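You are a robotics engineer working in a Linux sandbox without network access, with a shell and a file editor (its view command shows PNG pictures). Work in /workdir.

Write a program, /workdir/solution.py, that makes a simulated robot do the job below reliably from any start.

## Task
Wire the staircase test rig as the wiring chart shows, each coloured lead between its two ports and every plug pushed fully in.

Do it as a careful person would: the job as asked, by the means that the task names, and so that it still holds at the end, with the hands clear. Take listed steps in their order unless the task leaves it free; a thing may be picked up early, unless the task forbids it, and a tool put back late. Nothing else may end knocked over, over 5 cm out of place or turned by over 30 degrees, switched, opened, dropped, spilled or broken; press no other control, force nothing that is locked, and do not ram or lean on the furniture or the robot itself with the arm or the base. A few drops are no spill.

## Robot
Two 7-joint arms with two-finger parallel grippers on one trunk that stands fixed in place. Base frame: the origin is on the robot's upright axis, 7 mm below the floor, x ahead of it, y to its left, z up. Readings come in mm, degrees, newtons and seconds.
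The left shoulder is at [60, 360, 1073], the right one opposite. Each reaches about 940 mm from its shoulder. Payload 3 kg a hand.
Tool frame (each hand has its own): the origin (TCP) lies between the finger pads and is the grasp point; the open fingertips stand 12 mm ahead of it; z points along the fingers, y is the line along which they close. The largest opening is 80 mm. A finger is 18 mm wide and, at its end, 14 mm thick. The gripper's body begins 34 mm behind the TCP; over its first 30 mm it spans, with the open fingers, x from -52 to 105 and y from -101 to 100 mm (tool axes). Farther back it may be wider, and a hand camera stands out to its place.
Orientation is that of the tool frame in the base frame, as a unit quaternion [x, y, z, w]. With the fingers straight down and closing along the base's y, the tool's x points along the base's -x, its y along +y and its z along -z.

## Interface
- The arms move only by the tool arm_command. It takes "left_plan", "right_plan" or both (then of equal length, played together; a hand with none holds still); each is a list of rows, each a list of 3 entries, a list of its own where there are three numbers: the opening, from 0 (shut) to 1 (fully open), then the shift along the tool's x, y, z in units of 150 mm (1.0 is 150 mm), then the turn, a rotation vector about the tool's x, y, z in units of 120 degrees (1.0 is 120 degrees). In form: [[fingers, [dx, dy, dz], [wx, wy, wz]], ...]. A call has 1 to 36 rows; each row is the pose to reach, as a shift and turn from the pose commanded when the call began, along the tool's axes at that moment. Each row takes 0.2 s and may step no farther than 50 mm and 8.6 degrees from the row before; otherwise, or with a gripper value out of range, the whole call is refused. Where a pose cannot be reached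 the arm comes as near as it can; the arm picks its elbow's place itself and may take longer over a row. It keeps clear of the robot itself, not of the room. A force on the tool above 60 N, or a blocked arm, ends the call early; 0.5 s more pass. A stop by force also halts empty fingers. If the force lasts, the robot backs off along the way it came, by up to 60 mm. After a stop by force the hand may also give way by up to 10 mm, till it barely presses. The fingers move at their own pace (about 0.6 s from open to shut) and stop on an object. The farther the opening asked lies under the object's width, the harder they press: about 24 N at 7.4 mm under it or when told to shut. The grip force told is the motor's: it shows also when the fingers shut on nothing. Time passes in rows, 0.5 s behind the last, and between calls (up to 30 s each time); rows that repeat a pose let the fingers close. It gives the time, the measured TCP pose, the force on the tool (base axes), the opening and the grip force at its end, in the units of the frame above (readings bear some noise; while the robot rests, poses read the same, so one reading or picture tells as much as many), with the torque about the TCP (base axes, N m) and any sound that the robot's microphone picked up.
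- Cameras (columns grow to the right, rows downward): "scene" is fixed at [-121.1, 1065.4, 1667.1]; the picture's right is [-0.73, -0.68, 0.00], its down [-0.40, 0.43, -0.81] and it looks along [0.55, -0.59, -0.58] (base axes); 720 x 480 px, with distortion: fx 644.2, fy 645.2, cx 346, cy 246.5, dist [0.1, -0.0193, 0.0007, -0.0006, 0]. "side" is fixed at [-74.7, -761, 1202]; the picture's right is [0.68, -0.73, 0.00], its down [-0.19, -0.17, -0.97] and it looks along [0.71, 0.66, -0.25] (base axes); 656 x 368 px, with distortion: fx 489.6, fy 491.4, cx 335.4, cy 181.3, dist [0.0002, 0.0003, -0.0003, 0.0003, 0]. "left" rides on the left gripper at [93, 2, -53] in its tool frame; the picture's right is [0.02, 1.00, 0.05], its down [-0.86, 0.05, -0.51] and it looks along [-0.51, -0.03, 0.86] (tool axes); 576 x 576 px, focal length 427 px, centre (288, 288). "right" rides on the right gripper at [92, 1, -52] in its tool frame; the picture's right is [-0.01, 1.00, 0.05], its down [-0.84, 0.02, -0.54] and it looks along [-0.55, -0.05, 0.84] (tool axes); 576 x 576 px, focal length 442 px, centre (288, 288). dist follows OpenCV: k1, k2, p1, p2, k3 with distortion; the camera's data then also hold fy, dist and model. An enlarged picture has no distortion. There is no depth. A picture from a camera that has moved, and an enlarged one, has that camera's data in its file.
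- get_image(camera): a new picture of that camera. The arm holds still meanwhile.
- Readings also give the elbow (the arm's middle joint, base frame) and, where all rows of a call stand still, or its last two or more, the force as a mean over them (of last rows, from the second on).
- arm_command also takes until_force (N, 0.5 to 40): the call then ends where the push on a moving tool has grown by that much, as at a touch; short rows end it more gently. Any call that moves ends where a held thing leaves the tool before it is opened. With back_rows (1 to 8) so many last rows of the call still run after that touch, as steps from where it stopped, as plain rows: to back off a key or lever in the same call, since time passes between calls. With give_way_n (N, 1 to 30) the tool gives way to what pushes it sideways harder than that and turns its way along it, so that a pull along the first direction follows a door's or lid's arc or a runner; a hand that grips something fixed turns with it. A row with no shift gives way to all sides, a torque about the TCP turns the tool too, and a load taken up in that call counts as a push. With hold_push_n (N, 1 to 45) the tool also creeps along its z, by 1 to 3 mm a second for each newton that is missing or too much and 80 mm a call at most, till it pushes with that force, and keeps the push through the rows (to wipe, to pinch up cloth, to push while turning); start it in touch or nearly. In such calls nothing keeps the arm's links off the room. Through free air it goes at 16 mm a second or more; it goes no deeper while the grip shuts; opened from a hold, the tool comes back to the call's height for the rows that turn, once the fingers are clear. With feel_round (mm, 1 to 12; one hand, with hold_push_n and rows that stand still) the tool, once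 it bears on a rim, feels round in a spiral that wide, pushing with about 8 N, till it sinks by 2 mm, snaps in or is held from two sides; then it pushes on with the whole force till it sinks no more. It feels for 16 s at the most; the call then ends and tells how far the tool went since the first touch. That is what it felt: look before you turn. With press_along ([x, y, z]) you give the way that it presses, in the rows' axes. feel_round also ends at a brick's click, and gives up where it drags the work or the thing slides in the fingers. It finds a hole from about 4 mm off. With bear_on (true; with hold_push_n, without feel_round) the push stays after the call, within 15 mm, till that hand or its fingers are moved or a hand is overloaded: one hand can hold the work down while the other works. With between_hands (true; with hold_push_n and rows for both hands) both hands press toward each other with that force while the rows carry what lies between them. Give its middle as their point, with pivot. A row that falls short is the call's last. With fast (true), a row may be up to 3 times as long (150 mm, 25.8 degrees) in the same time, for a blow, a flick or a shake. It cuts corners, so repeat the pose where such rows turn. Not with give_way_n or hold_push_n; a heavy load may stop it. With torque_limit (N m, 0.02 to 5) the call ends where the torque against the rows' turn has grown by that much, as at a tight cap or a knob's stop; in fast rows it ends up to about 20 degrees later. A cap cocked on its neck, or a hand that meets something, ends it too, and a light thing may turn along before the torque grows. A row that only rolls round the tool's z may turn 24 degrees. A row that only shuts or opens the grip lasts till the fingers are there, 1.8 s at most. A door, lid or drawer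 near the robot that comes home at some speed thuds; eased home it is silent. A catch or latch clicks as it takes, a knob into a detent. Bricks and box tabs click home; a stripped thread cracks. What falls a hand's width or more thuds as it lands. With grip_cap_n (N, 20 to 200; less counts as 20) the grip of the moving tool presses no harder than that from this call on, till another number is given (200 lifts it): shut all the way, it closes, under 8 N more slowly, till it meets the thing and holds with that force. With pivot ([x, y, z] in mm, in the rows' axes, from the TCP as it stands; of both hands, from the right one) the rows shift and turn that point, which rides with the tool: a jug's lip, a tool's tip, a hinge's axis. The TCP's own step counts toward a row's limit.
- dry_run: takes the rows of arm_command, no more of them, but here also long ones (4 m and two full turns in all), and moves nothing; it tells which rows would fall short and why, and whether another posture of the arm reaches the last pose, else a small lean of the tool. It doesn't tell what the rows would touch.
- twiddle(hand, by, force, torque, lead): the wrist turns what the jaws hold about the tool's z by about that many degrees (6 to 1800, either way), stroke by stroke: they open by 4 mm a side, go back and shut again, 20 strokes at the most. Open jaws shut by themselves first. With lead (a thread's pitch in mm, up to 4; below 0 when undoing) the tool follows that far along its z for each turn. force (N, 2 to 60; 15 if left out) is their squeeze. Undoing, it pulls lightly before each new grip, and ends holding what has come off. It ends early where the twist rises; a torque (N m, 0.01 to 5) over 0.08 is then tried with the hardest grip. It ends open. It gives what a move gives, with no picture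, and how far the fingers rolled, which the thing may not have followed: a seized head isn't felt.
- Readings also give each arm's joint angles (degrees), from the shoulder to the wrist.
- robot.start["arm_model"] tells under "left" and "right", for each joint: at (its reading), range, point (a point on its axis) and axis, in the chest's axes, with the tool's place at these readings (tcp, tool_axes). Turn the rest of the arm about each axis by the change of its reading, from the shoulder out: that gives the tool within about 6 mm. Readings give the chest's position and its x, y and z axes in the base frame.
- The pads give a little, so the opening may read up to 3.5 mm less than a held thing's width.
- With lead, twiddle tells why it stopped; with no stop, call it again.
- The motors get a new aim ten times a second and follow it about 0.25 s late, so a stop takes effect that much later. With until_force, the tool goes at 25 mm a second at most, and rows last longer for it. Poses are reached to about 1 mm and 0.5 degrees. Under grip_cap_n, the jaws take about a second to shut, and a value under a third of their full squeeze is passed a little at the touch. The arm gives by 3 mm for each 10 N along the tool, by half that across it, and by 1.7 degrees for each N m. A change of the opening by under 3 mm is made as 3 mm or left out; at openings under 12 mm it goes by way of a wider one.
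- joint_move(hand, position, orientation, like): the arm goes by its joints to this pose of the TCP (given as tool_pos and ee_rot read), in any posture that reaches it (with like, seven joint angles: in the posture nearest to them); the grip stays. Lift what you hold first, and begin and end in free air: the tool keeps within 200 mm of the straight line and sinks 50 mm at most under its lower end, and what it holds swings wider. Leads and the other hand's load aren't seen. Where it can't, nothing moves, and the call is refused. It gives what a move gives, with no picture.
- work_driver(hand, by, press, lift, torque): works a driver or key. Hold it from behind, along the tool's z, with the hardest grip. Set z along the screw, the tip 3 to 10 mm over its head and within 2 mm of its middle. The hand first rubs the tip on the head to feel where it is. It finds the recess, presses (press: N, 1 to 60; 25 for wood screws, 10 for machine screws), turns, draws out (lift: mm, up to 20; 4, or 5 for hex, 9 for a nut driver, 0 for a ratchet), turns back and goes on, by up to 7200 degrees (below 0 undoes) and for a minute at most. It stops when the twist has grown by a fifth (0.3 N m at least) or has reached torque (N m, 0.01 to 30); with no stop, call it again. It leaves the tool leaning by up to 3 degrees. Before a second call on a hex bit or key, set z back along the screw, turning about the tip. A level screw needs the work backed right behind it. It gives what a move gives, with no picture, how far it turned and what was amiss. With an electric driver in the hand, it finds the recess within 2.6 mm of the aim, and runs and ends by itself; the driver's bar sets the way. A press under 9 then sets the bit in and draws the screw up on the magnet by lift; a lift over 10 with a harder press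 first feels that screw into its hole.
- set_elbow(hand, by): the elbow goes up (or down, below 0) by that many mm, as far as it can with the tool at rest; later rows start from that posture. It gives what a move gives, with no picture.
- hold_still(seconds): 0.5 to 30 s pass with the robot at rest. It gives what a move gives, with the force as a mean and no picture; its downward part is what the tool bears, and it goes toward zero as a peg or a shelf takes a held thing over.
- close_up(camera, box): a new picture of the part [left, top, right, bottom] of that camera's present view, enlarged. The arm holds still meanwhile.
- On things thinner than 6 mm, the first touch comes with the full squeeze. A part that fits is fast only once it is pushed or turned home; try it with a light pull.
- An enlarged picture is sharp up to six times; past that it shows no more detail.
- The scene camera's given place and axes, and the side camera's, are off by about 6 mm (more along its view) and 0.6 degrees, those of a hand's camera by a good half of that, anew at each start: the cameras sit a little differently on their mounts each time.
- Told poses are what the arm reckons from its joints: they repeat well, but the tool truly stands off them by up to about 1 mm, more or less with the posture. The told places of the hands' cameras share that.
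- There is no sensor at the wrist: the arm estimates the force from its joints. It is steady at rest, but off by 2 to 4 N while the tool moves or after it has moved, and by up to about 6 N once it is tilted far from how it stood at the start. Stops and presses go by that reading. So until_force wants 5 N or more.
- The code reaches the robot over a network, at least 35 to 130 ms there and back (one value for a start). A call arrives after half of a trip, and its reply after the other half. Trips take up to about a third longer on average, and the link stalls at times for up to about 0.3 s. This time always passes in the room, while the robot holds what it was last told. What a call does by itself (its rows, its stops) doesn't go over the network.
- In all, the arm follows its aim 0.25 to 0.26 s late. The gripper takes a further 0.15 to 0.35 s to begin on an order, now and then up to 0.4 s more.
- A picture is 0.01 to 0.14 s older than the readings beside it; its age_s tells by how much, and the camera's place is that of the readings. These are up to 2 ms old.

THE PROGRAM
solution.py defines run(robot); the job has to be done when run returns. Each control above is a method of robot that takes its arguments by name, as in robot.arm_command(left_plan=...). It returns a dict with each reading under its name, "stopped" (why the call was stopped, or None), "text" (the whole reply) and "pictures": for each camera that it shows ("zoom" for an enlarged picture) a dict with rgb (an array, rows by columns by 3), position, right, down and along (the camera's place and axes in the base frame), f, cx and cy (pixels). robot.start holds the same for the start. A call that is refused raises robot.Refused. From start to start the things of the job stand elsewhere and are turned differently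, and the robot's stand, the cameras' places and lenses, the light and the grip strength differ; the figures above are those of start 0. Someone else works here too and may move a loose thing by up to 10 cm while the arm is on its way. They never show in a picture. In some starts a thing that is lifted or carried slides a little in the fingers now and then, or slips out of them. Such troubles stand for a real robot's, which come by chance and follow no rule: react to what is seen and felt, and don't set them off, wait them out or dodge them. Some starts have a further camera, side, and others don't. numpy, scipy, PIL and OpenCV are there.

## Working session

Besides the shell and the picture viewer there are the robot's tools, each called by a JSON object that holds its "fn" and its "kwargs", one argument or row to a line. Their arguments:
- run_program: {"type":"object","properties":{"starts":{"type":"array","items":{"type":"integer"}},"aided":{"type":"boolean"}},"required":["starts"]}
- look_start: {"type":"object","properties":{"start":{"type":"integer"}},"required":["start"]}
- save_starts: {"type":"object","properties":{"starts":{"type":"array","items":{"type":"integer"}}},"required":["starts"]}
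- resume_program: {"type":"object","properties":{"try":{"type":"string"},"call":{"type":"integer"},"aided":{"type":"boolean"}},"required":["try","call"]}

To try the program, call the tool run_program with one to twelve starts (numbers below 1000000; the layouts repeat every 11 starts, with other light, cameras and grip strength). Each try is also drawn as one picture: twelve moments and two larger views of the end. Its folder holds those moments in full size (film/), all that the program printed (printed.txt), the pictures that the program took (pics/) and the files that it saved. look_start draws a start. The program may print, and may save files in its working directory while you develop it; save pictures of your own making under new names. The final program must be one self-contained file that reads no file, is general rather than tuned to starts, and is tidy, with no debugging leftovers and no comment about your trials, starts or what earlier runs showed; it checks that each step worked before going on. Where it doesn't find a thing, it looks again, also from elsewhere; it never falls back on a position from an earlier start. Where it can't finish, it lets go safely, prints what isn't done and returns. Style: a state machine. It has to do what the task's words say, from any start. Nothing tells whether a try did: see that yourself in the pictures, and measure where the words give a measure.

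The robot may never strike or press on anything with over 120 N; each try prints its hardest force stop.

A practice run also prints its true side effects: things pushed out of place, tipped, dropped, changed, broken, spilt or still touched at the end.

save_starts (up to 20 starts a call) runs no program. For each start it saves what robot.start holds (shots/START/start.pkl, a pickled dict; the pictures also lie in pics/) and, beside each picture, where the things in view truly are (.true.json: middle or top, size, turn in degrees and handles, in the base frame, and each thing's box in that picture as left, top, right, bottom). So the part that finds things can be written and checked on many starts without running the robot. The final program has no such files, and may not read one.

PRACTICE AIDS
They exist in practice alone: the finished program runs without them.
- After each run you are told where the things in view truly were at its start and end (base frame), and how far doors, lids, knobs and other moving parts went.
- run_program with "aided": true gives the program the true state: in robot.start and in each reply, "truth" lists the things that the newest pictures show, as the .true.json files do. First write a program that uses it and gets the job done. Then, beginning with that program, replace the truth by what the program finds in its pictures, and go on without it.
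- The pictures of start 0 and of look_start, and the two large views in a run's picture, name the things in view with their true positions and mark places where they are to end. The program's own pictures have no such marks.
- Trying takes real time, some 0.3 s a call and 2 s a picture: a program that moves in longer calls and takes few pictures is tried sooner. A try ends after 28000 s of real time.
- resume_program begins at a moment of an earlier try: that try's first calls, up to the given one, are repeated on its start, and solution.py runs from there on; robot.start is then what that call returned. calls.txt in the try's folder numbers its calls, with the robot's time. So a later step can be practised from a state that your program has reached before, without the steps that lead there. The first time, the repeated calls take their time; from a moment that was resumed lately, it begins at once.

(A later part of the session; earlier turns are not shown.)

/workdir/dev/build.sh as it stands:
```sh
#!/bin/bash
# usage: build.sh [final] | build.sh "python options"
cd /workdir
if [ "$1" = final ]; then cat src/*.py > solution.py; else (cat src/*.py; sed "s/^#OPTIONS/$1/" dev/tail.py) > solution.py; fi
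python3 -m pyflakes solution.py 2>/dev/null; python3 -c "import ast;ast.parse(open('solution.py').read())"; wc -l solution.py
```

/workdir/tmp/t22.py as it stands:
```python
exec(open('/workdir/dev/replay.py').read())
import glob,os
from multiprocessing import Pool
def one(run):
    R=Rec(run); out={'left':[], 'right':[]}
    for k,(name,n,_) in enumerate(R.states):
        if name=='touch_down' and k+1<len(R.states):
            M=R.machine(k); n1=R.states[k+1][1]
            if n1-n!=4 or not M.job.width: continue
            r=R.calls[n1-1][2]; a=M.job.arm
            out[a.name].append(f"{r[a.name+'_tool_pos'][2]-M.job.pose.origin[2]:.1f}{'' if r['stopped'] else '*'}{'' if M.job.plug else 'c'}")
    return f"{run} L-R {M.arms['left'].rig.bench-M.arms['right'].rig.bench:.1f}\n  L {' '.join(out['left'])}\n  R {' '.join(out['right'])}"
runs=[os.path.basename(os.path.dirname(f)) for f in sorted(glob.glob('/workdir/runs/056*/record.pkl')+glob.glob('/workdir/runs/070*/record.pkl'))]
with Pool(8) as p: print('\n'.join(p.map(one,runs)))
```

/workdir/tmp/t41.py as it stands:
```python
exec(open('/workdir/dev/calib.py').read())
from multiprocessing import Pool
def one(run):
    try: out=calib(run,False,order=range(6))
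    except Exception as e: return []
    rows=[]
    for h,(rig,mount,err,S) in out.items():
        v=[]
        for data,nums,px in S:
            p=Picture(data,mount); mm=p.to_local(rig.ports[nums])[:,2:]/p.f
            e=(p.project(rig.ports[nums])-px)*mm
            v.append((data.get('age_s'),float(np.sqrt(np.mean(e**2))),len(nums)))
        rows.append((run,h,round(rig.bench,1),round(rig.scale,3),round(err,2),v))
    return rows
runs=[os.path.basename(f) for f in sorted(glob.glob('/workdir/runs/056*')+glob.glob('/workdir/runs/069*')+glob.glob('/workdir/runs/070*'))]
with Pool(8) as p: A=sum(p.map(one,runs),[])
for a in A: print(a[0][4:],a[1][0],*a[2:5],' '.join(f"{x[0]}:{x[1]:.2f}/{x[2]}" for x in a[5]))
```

{"fn": "run_program", "kwargs": {
  "starts": [500010,500007,126,127,128,129,130,131,132,133,134,135]
}}

```text
start 500010: the program ran to its end; ended at 1173 s after 576 calls; force stops 0; side effects: none; picture: runs/078_start500010/film.png
truly, at the start (base frame, mm): brown test lead middle [742.0, 97.0, 738.0]; brown plug middle [854.0, 102.0, 742.0], turned -99.0 degrees; brown plug middle [848.0, 58.0, 742.0], turned -99.0 degrees; black test lead middle [741.0, 212.0, 738.0]; black plug middle [849.0, 259.0, 742.0], turned -74.0 degrees; black plug middle [837.0, 238.0, 742.0], turned -61.0 degrees; yellow test lead middle [799.0, 156.0, 738.0]; yellow plug middle [909.0, 168.0, 742.0], turned -91.0 degrees; yellow plug middle [905.0, 124.0, 742.0], turned -100.0 degrees; red test lead middle [780.0, -454.0, 739.0]; red plug middle [890.0, -451.0, 742.0], turned -130.0 degrees; red plug middle [861.0, -485.0, 742.0], turned -130.0 degrees; blue test lead middle [547.0, -678.0, 738.0]; blue plug middle [644.0, -621.0, 742.0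], turned -71.0 degrees; blue plug middle [658.0, -663.0, 742.0], turned -71.0 degrees; left test rig rocker middle [760.0, -64.0, 815.0], turned to -6.0 degrees (shut -6.0, open 6.0)
truly, at the end (base frame, mm): brown test lead middle [587.0, -108.0, 749.0]; brown plug middle [687.0, -145.0, 764.0], turned -98.0 degrees; brown plug middle [694.0, -94.0, 764.0], turned -98.0 degrees; black test lead middle [613.0, -125.0, 749.0]; black plug middle [706.0, -17.0, 764.0], turned -98.0 degrees; black plug middle [674.0, -236.0, 764.0], turned -98.0 degrees; yellow test lead middle [601.0, -151.0, 762.0]; yellow plug middle [668.0, -274.0, 764.0], turned -99.0 degrees; yellow plug middle [700.0, -56.0, 764.0], turned -98.0 degrees; red test lead middle [559.0, -319.0, 750.0]; red plug middle [655.0, -364.0, 764.0], turned -99.0 degrees; red plug middle [662.0, -312.0, 764.0], turned -98.0 degrees; blue test lead middle [586.0, -282.0, 758.0]; blue plug middle [649.0, -402.0, 764.0], turned -99.0 degrees; blue plug middle [681.0, -184.0, 764.0], turned -98.0 degrees; right test rig rocker middle [728.0, -283.0, 815.0], turned to -6.0 degrees (shut -6.0, open 6.0)
truly, parts that move: left test rig rocker turns from -6 (shut) to 6 (open) degrees: -6 at the start, -6 to -6 on the way, -6 at the end; right test rig rocker turns from -6 (shut) to 6 (open) degrees: -6 at the start, -6 to -6 on the way, -6 at the end

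start 500007: the program ran to its end; ended at 1172 s after 593 calls; force stops 0; side effects: none; picture: runs/078_start500007/film.png
truly, at the start (base frame, mm): brown test lead middle [666.0, 187.0, 742.0]; brown plug middle [764.0, 132.0, 746.0], turned -130.0 degrees; brown plug middle [735.0, 99.0, 746.0], turned -130.0 degrees; black test lead middle [707.0, 366.0, 742.0]; black plug middle [815.0, 337.0, 746.0], turned -116.0 degrees; black plug middle [795.0, 298.0, 746.0], turned -116.0 degrees; yellow test lead middle [803.0, 214.0, 742.0]; yellow plug middle [911.0, 185.0, 746.0], turned -117.0 degrees; yellow plug middle [891.0, 145.0, 746.0], turned -117.0 degrees; red test lead middle [777.0, -513.0, 748.0]; red plug middle [875.0, -464.0, 746.0], turned -75.0 degrees; red plug middle [887.0, -507.0, 746.0], turned -75.0 degrees; blue test lead middle [701.0, -462.0, 742.0]; blue plug middle [797.0, -519.0, 746.0], turned -132.0 degrees; blue plug middle [768.0, -552.0, 746.0], turned -132.0 degrees; right test rig rocker middle [751.0, -230.0, 819.0], turned to -6.0 degrees (shut -6.0, open 6.0)
truly, at the end (base frame, mm): brown test lead middle [616.0, -65.0, 758.0]; brown plug middle [707.0, -94.0, 768.0], turned -97.0 degrees; brown plug middle [713.0, -43.0, 768.0], turned -97.0 degrees; black test lead middle [633.0, -66.0, 761.0]; black plug middle [696.0, -184.0, 768.0], turned -97.0 degrees; black plug middle [723.0, 34.0, 768.0], turned -96.0 degrees; yellow test lead middle [618.0, -98.0, 773.0]; yellow plug middle [692.0, -222.0, 768.0], turned -97.0 degrees; yellow plug middle [718.0, -5.0, 768.0], turned -96.0 degrees; red test lead middle [586.0, -298.0, 756.0]; red plug middle [681.0, -313.0, 768.0], turned -97.0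 degrees; red plug middle [687.0, -261.0, 768.0], turned -97.0 degrees; blue test lead middle [610.0, -233.0, 766.0]; blue plug middle [676.0, -351.0, 768.0], turned -97.0 degrees; blue plug middle [703.0, -133.0, 768.0], turned -97.0 degrees; right test rig rocker middle [751.0, -230.0, 819.0], turned to -6.0 degrees (shut -6.0, open 6.0)
truly, parts that move: right test rig rocker turns from -6 (shut) to 6 (open) degrees: -6 at the start, -6 to -6 on the way, -6 at the end; left test rig rocker turns from -6 (shut) to 6 (open) degrees: -6 at the start, -6 to -6 on the way, -6 at the end

start 126: the program ran to its end; ended at 1216 s after 584 calls; force stops 0; side effects: none; picture: runs/078_start126/film.png
truly, at the start (base frame, mm): brown test lead middle [742.0, 97.0, 738.0]; brown plug middle [854.0, 102.0, 742.0], turned -99.0 degrees; brown plug middle [848.0, 58.0, 742.0], turned -99.0 degrees; black test lead middle [741.0, 213.0, 738.0]; black plug middle [849.0, 259.0, 742.0], turned -74.0 degrees; black plug middle [840.0, 237.0, 742.0], turned -63.0 degrees; yellow test lead middle [798.0, 156.0, 738.0]; yellow plug middle [908.0, 167.0, 742.0], turned -92.0 degrees; yellow plug middle [905.0, 124.0, 742.0], turned -100.0 degrees; red test lead middle [780.0, -454.0, 739.0]; red plug middle [890.0, -451.0, 742.0], turned -130.0 degrees; red plug middle [861.0, -485.0, 742.0], turned -130.0 degrees; blue test lead middle [547.0, -678.0, 738.0]; blue plug middle [644.0, -621.0, 742.0], turned -71.0 degrees; blue plug middle [658.0, -663.0, 742.0], turned -71.0 degrees; right test rig rocker middle [728.0, -283.0, 815.0], turned to -6.0 degrees (shut -6.0, open 6.0)
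truly, at the end (base frame, mm): brown test lead middle [597.0, -114.0, 755.0]; brown plug middle [687.0, -145.0, 764.0], turned -98.0 degrees; brown plug middle [695.0, -94.0, 764.0], turned -98.0 degrees; black test lead middle [613.0, -124.0, 749.0]; black plug middle [706.0, -17.0, 764.0], turned -98.0 degrees; black plug middle [674.0, -236.0, 764.0], turned -98.0 degrees; yellow test lead middle [598.0, -148.0, 769.0]; yellow plug middle [668.0, -274.0, 764.0], turned -99.0 degrees; yellow plug middle [700.0, -56.0, 764.0], turned -98.0 degrees; red test lead middle [560.0, -319.0, 750.0]; red plug middle [655.0, -364.0, 764.0], turned -99.0 degrees; red plug middle [662.0, -312.0, 764.0], turned -98.0 degrees; blue test lead middle [586.0, -282.0, 759.0]; blue plug middle [649.0, -402.0, 764.0], turned -99.0 degrees; blue plug middle [681.0, -184.0, 764.0], turned -98.0 degrees; right test rig rocker middle [728.0, -283.0, 815.0], turned to -6.0 degrees (shut -6.0, open 6.0)
truly, parts that move: right test rig rocker turns from -6 (shut) to 6 (open) degrees: -6 at the start, -6 to -6 on the way, -6 at the end; left test rig rocker turns from -6 (shut) to 6 (open) degrees: -6 at the start, -6 to -6 on the way, -6 at the end

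start 127: the program ran to its end; ended at 1020 s after 519 calls; force stops 0; side effects: none; picture: runs/078_start127/film.png
truly, at the start (base frame, mm): brown test lead middle [647.0, 180.0, 734.0]; brown plug middle [729.0, 255.0, 737.0], turned -59.0 degrees; brown plug middle [752.0, 217.0, 737.0], turned -59.0 degrees; black test lead middle [624.0, 446.0, 734.0]; black plug middle [734.0, 456.0, 737.0], turned -96.0 degrees; black plug middle [729.0, 412.0, 737.0], turned -96.0 degrees; yellow test lead middle [762.0, 284.0, 734.0]; yellow plug middle [856.0, 320.0, 737.0], turned -64.0 degrees; yellow plug middle [875.0, 280.0, 737.0], turned -64.0 degrees; red test lead middle [663.0, -282.0, 734.0]; red plug middle [762.0, -331.0, 737.0], turned -128.0 degrees; red plug middle [735.0, -365.0, 737.0], turned -128.0 degrees; blue test lead middle [779.0, -437.0, 734.0]; blue plug middle [888.0, -460.0, 737.0], turned -113.0 degrees; blue plug middle [870.0, -500.0, 737.0], turned -113.0 degrees; right test rig rocker middle [774.0, -132.0, 807.0], turned to -6.0 degrees (shut -6.0, open 6.0)
truly, at the end (base frame, mm): brown test lead middle [616.0, 32.0, 743.0]; brown plug middle [716.0, -8.0, 759.0], turned -90.0 degrees; brown plug middle [716.0, 42.0, 759.0], turned -90.0 degrees; black test lead middle [640.0, 10.0, 750.0]; black plug middle [716.0, -95.0, 759.0], turned -91.0 degrees; black plug middle [716.0, 116.0, 759.0], turned -89.0 degrees; yellow test lead middle [628.0, -23.0, 752.0]; yellow plug middle [716.0, -132.0, 759.0], turned -90.0 degrees; yellow plug middle [716.0, 79.0, 759.0], turned -90.0 degrees; red test lead middle [622.0, -182.0, 751.0]; red plug middle [716.0, -220.0, 759.0], turned -90.0 degrees;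 red plug middle [716.0, -170.0, 759.0], turned -90.0 degrees; blue test lead middle [625.0, -156.0, 766.0]; blue plug middle [716.0, -257.0, 759.0], turned -90.0 degrees; blue plug middle [716.0, -45.0, 759.0], turned -90.0 degrees
truly, parts that move: right test rig rocker turns from -6 (shut) to 6 (open) degrees: -6 at the start, -6 to -6 on the way, -6 at the end; left test rig rocker turns from -6 (shut) to 6 (open) degrees: -6 at the start, -6 to -6 on the way, -6 at the end

start 128: the program ran to its end; ended at 1014 s after 506 calls; force stops 0; side effects: none; picture: runs/078_start128/film.png
truly, at the start (base frame, mm): brown test lead middle [642.0, 171.0, 737.0]; brown plug middle [750.0, 200.0, 741.0], turned -86.0 degrees; brown plug middle [753.0, 157.0, 741.0], turned -86.0 degrees; black test lead middle [625.0, 399.0, 737.0]; black plug middle [737.0, 407.0, 741.0], turned -97.0 degrees; black plug middle [732.0, 363.0, 741.0], turned -97.0 degrees; yellow test lead middle [626.0, 248.0, 737.0]; yellow plug middle [733.0, 280.0, 741.0], turned -85.0 degrees; yellow plug middle [737.0, 236.0, 741.0], turned -85.0 degrees; red test lead middle [786.0, -370.0, 737.0]; red plug middle [880.0, -304.0, 741.0], turned -81.0 degrees; red plug middle [887.0, -348.0, 741.0], turned -81.0 degrees; blue test lead middle [682.0, -523.0, 737.0]; blue plug middle [794.0, -531.0, 741.0], turned -105.0 degrees; blue plug middle [782.0, -573.0, 741.0], turned -105.0 degrees; right test rig rocker middle [760.0, -181.0, 815.0], turned to -6.0 degrees (shut -6.0, open 6.0)
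truly, at the end (base frame, mm): brown test lead middle [597.0, -19.0, 752.0]; brown plug middle [701.0, -48.0, 764.0], turned -91.0 degrees; brown plug middle [702.0, 5.0, 764.0], turned -91.0 degrees; black test lead middle [630.0, -27.0, 752.0]; black plug middle [700.0, -141.0, 764.0], turned -91.0 degrees; black plug middle [703.0, 83.0, 764.0], turned -90.0 degrees; yellow test lead middle [617.0, -63.0, 754.0]; yellow plug middle [699.0, -180.0, 764.0], turned -91.0 degrees; yellow plug middle [702.0, 44.0, 764.0], turned -90.0 degrees; red test lead middle [596.0, -247.0, 750.0]; red plug middle [698.0, -272.0, 764.0], turned -91.0 degrees; red plug middle [699.0, -219.0, 764.0], turned -91.0 degrees; blue test lead middle [614.0, -199.0, 756.0]; blue plug middle [697.0, -311.0, 764.0], turned -91.0 degrees; blue plug middle [700.0, -88.0, 764.0], turned -91.0 degrees
truly, parts that move: right test rig rocker turns from -6 (shut) to 6 (open) degrees: -6 at the start, -6 to -6 on the way, -6 at the end; left test rig rocker turns from -6 (shut) to 6 (open) degrees: -6 at the start, -6 to -6 on the way, -6 at the end

start 129: the program ran to its end; ended at 1108 s after 524 calls; force stops 0; side effects: none; picture: runs/078_start129/film.png
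truly, at the start (base frame, mm): brown test lead middle [797.0, 155.0, 736.0]; brown plug middle [904.0, 176.0, 739.0], turned -85.0 degrees; brown plug middle [908.0, 132.0, 739.0], turned -85.0 degrees; black test lead middle [817.0, 218.0, 736.0]; black plug middle [919.0, 262.0, 739.0], turned -78.0 degrees; black plug middle [928.0, 219.0, 739.0], turned -78.0 degrees; yellow test lead middle [703.0, 284.0, 736.0]; yellow plug middle [808.0, 319.0, 739.0], turned -83.0 degrees; yellow plug middle [813.0, 275.0, 739.0], turned -83.0 degrees; red test lead middle [778.0, -448.0, 736.0]; red plug middle [855.0, -370.0, 739.0], turned -57.0 degrees; red plug middle [881.0, -406.0, 739.0], turned -55.0 degrees; blue test lead middle [706.0, -493.0, 748.0]; blue plug middle [806.0, -530.0, 739.0], turned 159.0 degrees; blue plug middle [780.0, -574.0, 739.0], turned -57.0 degrees; right test rig rocker middle [758.0, -168.0, 809.0], turned to -6.0 degrees (shut -6.0, open 6.0)
truly, at the end (base frame, mm): brown test lead middle [608.0, -10.0, 759.0]; brown plug middle [708.0, 8.0, 761.0], turned -92.0 degrees; brown plug middle [705.0, -41.0, 761.0], turned 84.0 degrees; black test lead middle [617.0, -18.0, 758.0]; black plug middle [702.0, -128.0, 761.0], turned -93.0 degrees; black plug middle [711.0, 82.0, 761.0], turned -92.0 degrees; yellow test lead middle [623.0, -55.0, 754.0]; yellow plug middle [700.0, -165.0, 761.0], turned -93.0 degrees; yellow plug middle [709.0, 45.0, 761.0], turned -92.0 degrees; red test lead middle [597.0, -241.0, 748.0]; red plug middle [696.0, -252.0, 761.0], turned -93.0 degrees; red plug middle [698.0, -202.0, 761.0], turned -93.0 degrees; blue test lead middle [626.0, -178.0, 753.0]; blue plug middle [695.0, -288.0, 761.0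], turned -80.0 degrees; blue plug middle [704.0, -78.0, 761.0], turned -92.0 degrees
truly, parts that move: right test rig rocker turns from -6 (shut) to 6 (open) degrees: -6 at the start, -6 to -6 on the way, -6 at the end; left test rig rocker turns from -6 (shut) to 6 (open) degrees: -6 at the start, -6 to -6 on the way, -6 at the end

start 130: the program ran to its end; ended at 1197 s after 583 calls; force stops 0; side effects: none; picture: runs/078_start130/film.png
truly, at the start (base frame, mm): brown test lead middle [819.0, 203.0, 738.0]; brown plug middle [927.0, 181.0, 741.0], turned -113.0 degrees; brown plug middle [913.0, 140.0, 741.0], turned -113.0 degrees; black test lead middle [810.0, 396.0, 738.0]; black plug middle [921.0, 393.0, 741.0], turned -103.0 degrees; black plug middle [912.0, 351.0, 741.0], turned -103.0 degrees; yellow test lead middle [788.0, 239.0, 739.0]; yellow plug middle [880.0, 297.0, 741.0], turned -74.0 degrees; yellow plug middle [901.0, 253.0, 742.0], turned -70.0 degrees; red test lead middle [687.0, -384.0, 738.0]; red plug middle [797.0, -371.0, 741.0], turned -95.0 degrees; red plug middle [793.0, -415.0, 741.0], turned -95.0 degrees; blue test lead middle [757.0, -567.0, 738.0]; blue plug middle [850.0, -506.0, 741.0], turned -68.0 degrees; blue plug middle [866.0, -546.0, 741.0], turned -68.0 degrees; left test rig rocker middle [804.0, 56.0, 813.0], turned to -6.0 degrees (shut -6.0, open 6.0)
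truly, at the end (base frame, mm): brown test lead middle [642.0, -7.0, 749.0]; brown plug middle [746.0, -34.0, 763.0], turned -89.0 degrees; brown plug middle [745.0, 17.0, 763.0], turned -89.0 degrees; black test lead middle [661.0, -15.0, 762.0]; black plug middle [747.0, -123.0, 763.0], turned -89.0 degrees; black plug middle [744.0, 93.0, 764.0], turned -89.0 degrees; yellow test lead middle [666.0, -53.0, 756.0]; yellow plug middle [748.0, -161.0, 763.0], turned -90.0 degrees; yellow plug middle [745.0, 55.0, 764.0], turned -89.0 degrees; red test lead middle [655.0, -214.0, 756.0]; red plug middle [749.0, -251.0, 763.0], turned -89.0 degrees; red plug middle [748.0, -199.0, 763.0], turned -89.0 degrees; blue test lead middle [659.0, -187.0, 770.0]; blue plug middle [750.0, -288.0, 764.0], turned -90.0 degrees; blue plug middle [746.0, -73.0, 763.0], turned -88.0 degrees
truly, parts that move: left test rig rocker turns from -6 (shut) to 6 (open) degrees: -6 at the start, -6 to -6 on the way, -6 at the end; right test rig rocker turns from -6 (shut) to 6 (open) degrees: -6 at the start, -6 to -6 on the way, -6 at the end

start 131: the program ran to its end; ended at 942 s after 471 calls; force stops 0; side effects: none; picture: runs/078_start131/film.png
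truly, at the start (base frame, mm): brown test lead middle [728.0, 293.0, 739.0]; brown plug middle [839.0, 289.0, 743.0], turned -103.0 degrees; brown plug middle [829.0, 246.0, 743.0], turned -103.0 degrees; black test lead middle [668.0, 507.0, 739.0]; black plug middle [777.0, 531.0, 743.0], turned -89.0 degrees; black plug middle [778.0, 487.0, 743.0], turned -89.0 degrees; yellow test lead middle [594.0, 364.0, 739.0]; yellow plug middle [698.0, 402.0, 743.0], turned -81.0 degrees; yellow plug middle [705.0, 358.0, 743.0], turned -81.0 degrees; red test lead middle [754.0, -283.0, 739.0]; red plug middle [865.0, -283.0, 743.0], turned -102.0 degrees; red plug middle [856.0, -326.0, 743.0], turned -102.0 degrees; blue test lead middle [647.0, -455.0, 739.0]; blue plug middle [746.0, -404.0, 743.0], turned -74.0 degrees; blue plug middle [758.0, -446.0, 743.0], turned -74.0 degrees; left test rig rocker middle [754.0, 146.0, 815.0], turned to -6.0 degrees (shut -6.0, open 6.0)
truly, at the end (base frame, mm): brown test lead middle [597.0, 80.0, 752.0]; brown plug middle [703.0, 51.0, 766.0], turned -84.0 degrees; brown plug middle [698.0, 102.0, 765.0], turned -85.0 degrees; black test lead middle [618.0, 63.0, 758.0]; black plug middle [711.0, -39.0, 765.0], turned -85.0 degrees; black plug middle [691.0, 179.0, 766.0], turned -84.0 degrees; yellow test lead middle [626.0, 25.0, 757.0]; yellow plug middle [715.0, -77.0, 766.0], turned -85.0 degrees; yellow plug middle [694.0, 140.0, 765.0], turned -84.0 degrees; red test lead middle [619.0, -157.0, 753.0]; red plug middle [724.0, -167.0, 765.0], turned -85.0 degrees; red plug middle [719.0, -116.0, 765.0], turned -85.0 degrees; blue test lead middle [637.0, -105.0, 759.0]; blue plug middle [727.0, -205.0, 765.0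], turned -85.0 degrees; blue plug middle [706.0, 12.0, 765.0], turned -84.0 degrees
truly, parts that move: left test rig rocker turns from -6 (shut) to 6 (open) degrees: -6 at the start, -6 to -6 on the way, -6 at the end; right test rig rocker turns from -6 (shut) to 6 (open) degrees: -6 at the start, -6 to -6 on the way, -6 at the end

start 132: the program ran to its end; ended at 1090 s after 540 calls; force stops 0; side effects: none; picture: runs/078_start132/film.png
truly, at the start (base frame, mm): brown test lead middle [561.0, 393.0, 750.0]; brown plug middle [673.0, 399.0, 754.0], turned -98.0 degrees; brown plug middle [667.0, 356.0, 754.0], turned -98.0 degrees; black test lead middle [612.0, 614.0, 750.0]; black plug middle [721.0, 587.0, 754.0], turned -115.0 degrees; black plug middle [702.0, 547.0, 754.0], turned -115.0 degrees; yellow test lead middle [769.0, 366.0, 750.0]; yellow plug middle [866.0, 413.0, 754.0], turned -68.0 degrees; yellow plug middle [883.0, 372.0, 754.0], turned -68.0 degrees; red test lead middle [716.0, -240.0, 750.0]; red plug middle [816.0, -191.0, 754.0], turned -76.0 degrees; red plug middle [827.0, -234.0, 754.0], turned -76.0 degrees; blue test lead middle [745.0, -308.0, 750.0]; blue plug middle [856.0, -296.0, 754.0], turned -95.0 degrees; blue plug middle [853.0, -340.0, 754.0], turned -95.0 degrees; right test rig rocker middle [787.0, 34.0, 826.0], turned to -6.0 degrees (shut -6.0, open 6.0)
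truly, at the end (base frame, mm): brown test lead middle [591.0, 162.0, 760.0]; brown plug middle [699.0, 146.0, 776.0], turned -77.0 degrees; brown plug middle [688.0, 197.0, 776.0], turned -77.0 degrees; black test lead middle [624.0, 147.0, 767.0]; black plug middle [720.0, 58.0, 776.0], turned -77.0 degrees; black plug middle [670.0, 272.0, 776.0], turned -77.0 degrees; yellow test lead middle [620.0, 112.0, 769.0]; yellow plug middle [728.0, 20.0, 776.0], turned -77.0 degrees; yellow plug middle [679.0, 235.0, 776.0], turned -77.0 degrees; red test lead middle [645.0, -75.0, 763.0]; red plug middle [749.0, -68.0, 776.0], turned -77.0 degrees; red plug middle [737.0, -17.0, 776.0], turned -77.0 degrees; blue test lead middle [652.0, -18.0, 770.0]; blue plug middle [757.0, -106.0, 776.0], turned -77.0 degrees; blue plug middle [708.0, 109.0, 776.0], turned -77.0 degrees; left test rig rocker middle [738.0, 248.0, 826.0], turned to -6.0 degrees (shut -6.0, open 6.0)
truly, parts that move: right test rig rocker turns from -6 (shut) to 6 (open) degrees: -6 at the start, -6 to -6 on the way, -6 at the end; left test rig rocker turns from -6 (shut) to 6 (open) degrees: -6 at the start, -6 to -6 on the way, -6 at the end

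start 133: the program ran to its end; ended at 1144 s after 562 calls; force stops 0; side effects: none; picture: runs/078_start133/film.png
truly, at the start (base frame, mm): brown test lead middle [769.0, 257.0, 749.0]; brown plug middle [862.0, 198.0, 751.0], turned -132.0 degrees; brown plug middle [846.0, 178.0, 751.0], turned -126.0 degrees; black test lead middle [665.0, 402.0, 747.0]; black plug middle [777.0, 409.0, 751.0], turned -98.0 degrees; black plug middle [771.0, 365.0, 751.0], turned -98.0 degrees; yellow test lead middle [776.0, 277.0, 749.0]; yellow plug middle [883.0, 302.0, 751.0], turned -87.0 degrees; yellow plug middle [883.0, 282.0, 751.0], turned -76.0 degrees; red test lead middle [822.0, -350.0, 747.0]; red plug middle [933.0, -334.0, 751.0], turned -117.0 degrees; red plug middle [913.0, -374.0, 751.0], turned -117.0 degrees; blue test lead middle [819.0, -434.0, 747.0]; blue plug middle [930.0, -433.0, 751.0], turned -101.0 degrees; blue plug middle [922.0, -476.0, 751.0], turned -101.0 degrees; right test rig rocker middle [791.0, -162.0, 823.0], turned to -6.0 degrees (shut -6.0, open 6.0)
truly, at the end (base frame, mm): brown test lead middle [632.0, 0.0, 762.0]; brown plug middle [735.0, -32.0, 773.0], turned -92.0 degrees; brown plug middle [737.0, 20.0, 773.0], turned -92.0 degrees; black test lead middle [663.0, -9.0, 762.0]; black plug middle [732.0, -122.0, 773.0], turned -92.0 degrees; black plug middle [739.0, 96.0, 773.0], turned -91.0 degrees; yellow test lead middle [650.0, -45.0, 765.0]; yellow plug middle [731.0, -160.0, 773.0], turned -92.0 degrees; yellow plug middle [738.0, 58.0, 773.0], turned -92.0 degrees; red test lead middle [628.0, -212.0, 757.0]; red plug middle [728.0, -250.0, 773.0], turned -92.0 degrees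; red plug middle [730.0, -199.0, 773.0], turned -92.0 degrees; blue test lead middle [642.0, -178.0, 771.0]; blue plug middle [727.0, -289.0, 773.0], turned -92.0 degrees; blue plug middle [734.0, -70.0, 773.0], turned -92.0 degrees
truly, parts that move: right test rig rocker turns from -6 (shut) to 6 (open) degrees: -6 at the start, -6 to -6 on the way, -6 at the end; left test rig rocker turns from -6 (shut) to 6 (open) degrees: -6 at the start, -6 to -6 on the way, -6 at the end

start 134: the program ran to its end; ended at 1253 s after 629 calls; force stops 0; side effects: none; picture: runs/078_start134/film.png
truly, at the start (base frame, mm): brown test lead middle [666.0, 187.0, 742.0]; brown plug middle [764.0, 132.0, 746.0], turned -130.0 degrees; brown plug middle [735.0, 99.0, 746.0], turned -130.0 degrees; black test lead middle [707.0, 366.0, 742.0]; black plug middle [815.0, 337.0, 746.0], turned -116.0 degrees; black plug middle [795.0, 298.0, 746.0], turned -116.0 degrees; yellow test lead middle [803.0, 214.0, 742.0]; yellow plug middle [911.0, 185.0, 746.0], turned -117.0 degrees; yellow plug middle [891.0, 145.0, 746.0], turned -117.0 degrees; red test lead middle [777.0, -513.0, 748.0]; red plug middle [875.0, -464.0, 746.0], turned -75.0 degrees; red plug middle [887.0, -507.0, 746.0], turned -75.0 degrees; blue test lead middle [701.0, -462.0, 742.0]; blue plug middle [797.0, -519.0, 746.0], turned -132.0 degrees; blue plug middle [768.0, -552.0, 746.0], turned -132.0 degrees; left test rig rocker middle [778.0, -12.0, 819.0], turned to -6.0 degrees (shut -6.0, open 6.0)
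truly, at the end (base frame, mm): brown test lead middle [617.0, -64.0, 759.0]; brown plug middle [707.0, -94.0, 768.0], turned -97.0 degrees; brown plug middle [713.0, -43.0, 768.0], turned -97.0 degrees; black test lead middle [632.0, -66.0, 760.0]; black plug middle [696.0, -184.0, 768.0], turned -97.0 degrees; black plug middle [723.0, 34.0, 768.0], turned -97.0 degrees; yellow test lead middle [619.0, -98.0, 773.0]; yellow plug middle [692.0, -223.0, 768.0], turned -97.0 degrees; yellow plug middle [718.0, -5.0, 768.0], turned -96.0 degrees; red test lead middle [586.0, -298.0, 758.0]; red plug middle [681.0, -313.0, 768.0], turned -97.0 degrees; red plug middle [687.0, -261.0, 768.0], turned -97.0 degrees; blue test lead middle [613.0, -232.0, 761.0]; blue plug middle [676.0, -351.0, 768.0], turned -98.0 degrees; blue plug middle [703.0, -133.0, 768.0], turned -97.0 degrees; right test rig rocker middle [751.0, -230.0, 819.0], turned to -6.0 degrees (shut -6.0, open 6.0)
truly, parts that move: left test rig rocker turns from -6 (shut) to 6 (open) degrees: -6 at the start, -6 to -6 on the way, -6 at the end; right test rig rocker turns from -6 (shut) to 6 (open) degrees: -6 at the start, -6 to -6 on the way, -6 at the end

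start 135: the program ran to its end; ended at 1086 s after 536 calls; force stops 0; side effects: none; picture: runs/078_start135/film.png
truly, at the start (base frame, mm): brown test lead middle [706.0, 162.0, 742.0]; brown plug middle [791.0, 233.0, 746.0], turned -61.0 degrees; brown plug middle [812.0, 195.0, 746.0], turned -62.0 degrees; black test lead middle [627.0, 449.0, 742.0]; black plug middle [731.0, 408.0, 746.0], turned -123.0 degrees; black plug middle [707.0, 372.0, 746.0], turned -123.0 degrees; yellow test lead middle [793.0, 256.0, 742.0]; yellow plug middle [882.0, 292.0, 746.0], turned -57.0 degrees; yellow plug middle [906.0, 255.0, 746.0], turned -57.0 degrees; red test lead middle [660.0, -390.0, 742.0]; red plug middle [759.0, -340.0, 746.0], turned -75.0 degrees; red plug middle [770.0, -383.0, 746.0], turned -75.0 degrees; blue test lead middle [782.0, -401.0, 742.0]; blue plug middle [893.0, -391.0, 746.0], turned -124.0 degrees; blue plug middle [869.0, -428.0, 746.0], turned -124.0 degrees; right test rig rocker middle [763.0, -142.0, 817.0], turned to -6.0 degrees (shut -6.0, open 6.0)
truly, at the end (base frame, mm): brown test lead middle [603.0, 24.0, 754.0]; brown plug middle [705.0, -15.0, 768.0], turned -90.0 degrees; brown plug middle [705.0, 36.0, 768.0], turned -90.0 degrees; black test lead middle [626.0, 5.0, 758.0]; black plug middle [705.0, -104.0, 768.0], turned -90.0 degrees; black plug middle [705.0, 111.0, 768.0], turned -90.0 degrees; yellow test lead middle [627.0, -33.0, 770.0]; yellow plug middle [705.0, -141.0, 768.0], turned -90.0 degrees; yellow plug middle [705.0, 74.0, 768.0], turned -90.0 degrees; red test lead middle [604.0, -219.0, 754.0]; red plug middle [704.0, -230.0, 768.0], turned -90.0 degrees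; red plug middle [704.0, -179.0, 768.0], turned -90.0 degrees; blue test lead middle [628.0, -157.0, 766.0]; blue plug middle [704.0, -268.0, 768.0], turned -91.0 degrees; blue plug middle [705.0, -53.0, 768.0], turned -90.0 degrees
truly, parts that move: right test rig rocker turns from -6 (shut) to 6 (open) degrees: -6 at the start, -6 to -6 on the way, -6 at the end; left test rig rocker turns from -6 (shut) to 6 (open) degrees: -6 at the start, -6 to -6 on the way, -6 at the end
```

```bash
cd /workdir && dev/build.sh final && cp -r src tmp/src_078 && for d in runs/078_*; do echo "== $d: $(grep -c 'NO SNAP' $d/printed.txt) nosnap; gaps $(grep ' gap ' $d/printed.txt | awk '{printf "%s ", $3}'); $(grep -e 'All leads' -e 'Not done' $d/printed.txt)"; grep -e TROUBLE -e work_in -e pull_out -e set_down -e take_again -e Traceback $d/printed.txt | cut -c1-200; done; sed -i 's#056\*#078*#; s#+glob.glob(./workdir/runs/070\*/record.pkl.)##' tmp/t22.py; python3 tmp/t22.py; sed "s#glob.glob('/workdir/runs/056\*')+glob.glob('/workdir/runs/069\*')+glob.glob('/workdir/runs/070\*')#glob.glob('/workdir/runs/078*')#" tmp/t41.py > tmp/t43.py; python3 tmp/t43.py | cut -c1-60
```

```text
1736 solution.py
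== runs/078_start126: 0 nosnap; gaps 0.2 0.4 0.6 0.8 -0.0 -0.0 0.2 0.6 1.0 0.4 ; All leads are in.
== runs/078_start127: 0 nosnap; gaps 0.6 0.4 0.8 0.8 0.2 0.4 0.8 -0.2 0.0 -0.2 ; All leads are in.
== runs/078_start128: 0 nosnap; gaps 0.2 -0.2 0.6 0.6 0.0 0.4 -0.0 -0.4 0.0 0.2 ; All leads are in.
== runs/078_start129: 0 nosnap; gaps -0.4 -0.4 -0.2 -0.4 -0.6 0.6 0.4 0.4 0.4 0.4 ; All leads are in.
== runs/078_start130: 0 nosnap; gaps -0.0 -0.2 -0.2 0.0 -0.6 0.2 0.0 -0.0 -0.0 -0.0 ; All leads are in.
== runs/078_start131: 0 nosnap; gaps 0.2 0.4 0.4 0.4 0.4 0.0 0.2 -0.6 -0.8 -0.4 ; All leads are in.
== runs/078_start132: 0 nosnap; gaps 0.4 0.4 0.8 0.6 -0.2 0.2 0.2 -0.2 -0.8 0.2 ; All leads are in.
  TROUBLE grip: the fingers closed to 0.2 mm | None
== runs/078_start133: 0 nosnap; gaps 0.6 0.4 0.6 0.4 0.2 -0.0 -0.2 0.2 0.2 -0.2 ; All leads are in.
== runs/078_start134: 0 nosnap; gaps -0.2 -0.8 -0.4 -0.4 -0.8 0.4 0.0 0.2 0.4 0.4 ; All leads are in.
  TROUBLE touch_down: the hand met something, or lost what it held | None
== runs/078_start135: 0 nosnap; gaps 0.6 -0.2 0.6 1.0 0.4 -0.0 -0.0 -0.2 -0.6 -0.2 ; All leads are in.
== runs/078_start500007: 0 nosnap; gaps 0.2 0.4 0.8 0.6 -0.2 0.8 1.0 0.6 0.8 0.2 ; All leads are in.
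== runs/078_start500010: 0 nosnap; gaps 0.6 0.8 0.6 0.4 0.2 0.8 0.8 0.6 0.4 0.4 ; All leads are in.
078_start126 L-R 0.2
  L 0.8c -0.2 0.2 -0.3c 0.1 0.2c 0.4* 0.7
  R 0.4 0.0* 0.1 -0.1 0.0 0.1c 0.2 0.0
078_start127 L-R 0.8
  L -0.0* 0.0 0.1c 0.1 -0.1 -0.1* 0.1 0.1*
  R 0.3c 0.0 -0.1 0.1c -0.2 0.1*
078_start128 L-R 0.3
  L 0.2* 0.2 0.0 0.1* -0.1* 0.2
  R 0.7 0.2*c 0.0* 0.2 -0.1c 0.2 0.2
078_start129 L-R -0.8
  L 0.2 -0.1c -0.2c 2.6 -0.7 0.4c 0.5 0.3
  R -1.6* 0.3 0.2 0.4c 0.3 0.5
078_start130 L-R 0.1
  L 0.5c 0.3 -0.0 0.1c -0.2 0.3 0.4c 0.3 0.3
  R 0.3 0.2* -0.1c 0.1 0.1 0.5c 0.2 0.0
078_start131 L-R 0.4
  L 0.7 -0.2 0.1 0.1 0.1c 0.0 0.0
  R 1.3 0.2 0.2c 0.2 0.0
078_start132 L-R -0.0
  L 0.2 0.4 0.3c 0.1 0.2 0.2c 0.1c 0.4 0.3
  R 0.1 -0.1 0.3c 0.1 0.2
078_start133 L-R 0.9
  L -0.4 0.3 0.4*c 0.5 0.4* 0.3c 0.2 0.6
  R 0.2 0.2 0.2c 0.4 0.2 0.2c 0.3 0.1
078_start134 L-R -1.3
  L 0.1 -0.1 -0.3c 0.4 0.1* 0.3c 0.3 0.3
  R -1.3* -0.8* 0.6c 33.5*c 0.2c 0.1 0.4 0.4c 0.1 0.8
078_start135 L-R 0.5
  L 0.1 -0.3 0.3c 0.3* 0.5 0.0 0.3c 0.1* 0.1
  R 0.5c 0.0 -0.1 -0.1c 0.1 -0.1
078_start500007 L-R -0.3
  L 0.6 0.4* 0.1c 0.2 0.1 0.3*c 0.3 -0.0
  R 0.5 -0.1* 0.2c -0.1c 0.3c -0.0* 0.2* 0.3 0.2
078_start500010 L-R -0.1
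  L 0.9c -0.2* 0.1 0.3c 0.2 0.6c -0.1 0.3
  R 1.5 0.6 -0.1* 0.0 -0.2* 0.1c 0.1 0.2
start126 r 734.5 1.017 0.14 0.101:0.14/10 0.108:0.13/5 0.107
start126 l 734.7 1.019 0.14 0.116:0.16/10 0.104:0.20/5 0.103
start127 l 730.9 0.977 0.07 0.021:0.08/10 0.028:0.06/5 0.031
start127 r 730.1 0.977 0.14 0.049:0.15/10 0.038:0.15/5 0.045
start128 l 733.8 1.032 0.06 0.094:0.07/10 0.095:0.04/5 0.109
start128 r 733.4 1.033 0.08 0.097:0.08/10 0.111:0.07/5 0.102
start129 l 733.1 0.972 0.12 0.133:0.09/10 0.108:0.08/5 0.124
start129 r 733.9 0.974 0.16 0.116:0.12/10 0.133:0.21/5 0.122
start130 l 734.8 1.0 0.14 0.031:0.14/10 0.033:0.15/6 0.034:0
start130 r 734.7 0.999 0.1 0.041:0.07/10 0.032:0.14/6 0.016:
start131 l 735.7 1.01 0.09 0.088:0.07/10 0.096:0.10/5 0.08:0
start131 r 735.3 1.011 0.09 0.097:0.08/10 0.09:0.14/5 0.079:
start132 l 746.8 1.017 0.11 0.031:0.11/10 0.028:0.08/6 0.052
start132 r 746.9 1.016 0.07 0.036:0.06/10 0.053:0.07/5 0.051
start133 l 744.8 1.01 0.15 0.025:0.11/10 0.041:0.17/5 0.027:
start133 r 743.9 1.009 0.12 0.033:0.08/10 0.02:0.06/6 0.046:
start134 l 739.6 1.015 0.2 0.044:0.11/10 0.036:0.35/6 0.046:
start134 r 740.8 1.019 0.25 0.034:0.16/10 0.032:0.39/6 0.04:
start135 l 739.4 0.992 0.09 0.029:0.08/10 0.021:0.06/5 0.027
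start135 r 738.9 0.993 0.17 0.021:0.17/10 0.04:0.18/6 0.035:
start500007 l 738.6 1.014 0.08 0.131:0.06/10 0.14:0.11/5 0.1
start500007 r 738.9 1.014 0.08 0.136:0.07/10 0.111:0.10/6 0.
start500010 r 734.4 1.021 0.21 0.113:0.21/10 0.114:0.19/6 0.
start500010 l 734.3 1.019 0.06 0.126:0.05/10 0.13:0.09/5 0.1
```

```bash
cd /workdir && dev/build.sh final && python3 dev/lint.py && diff -r src tmp/src_078 && grep -c -e pickle -e DEV_ -e "open(" solution.py; md5sum solution.py
```

```text
1736 solution.py
unused []
undefined ['trouble']
long []
0
a3a76ebeb348166f6196e0e088913ed8  solution.py
```

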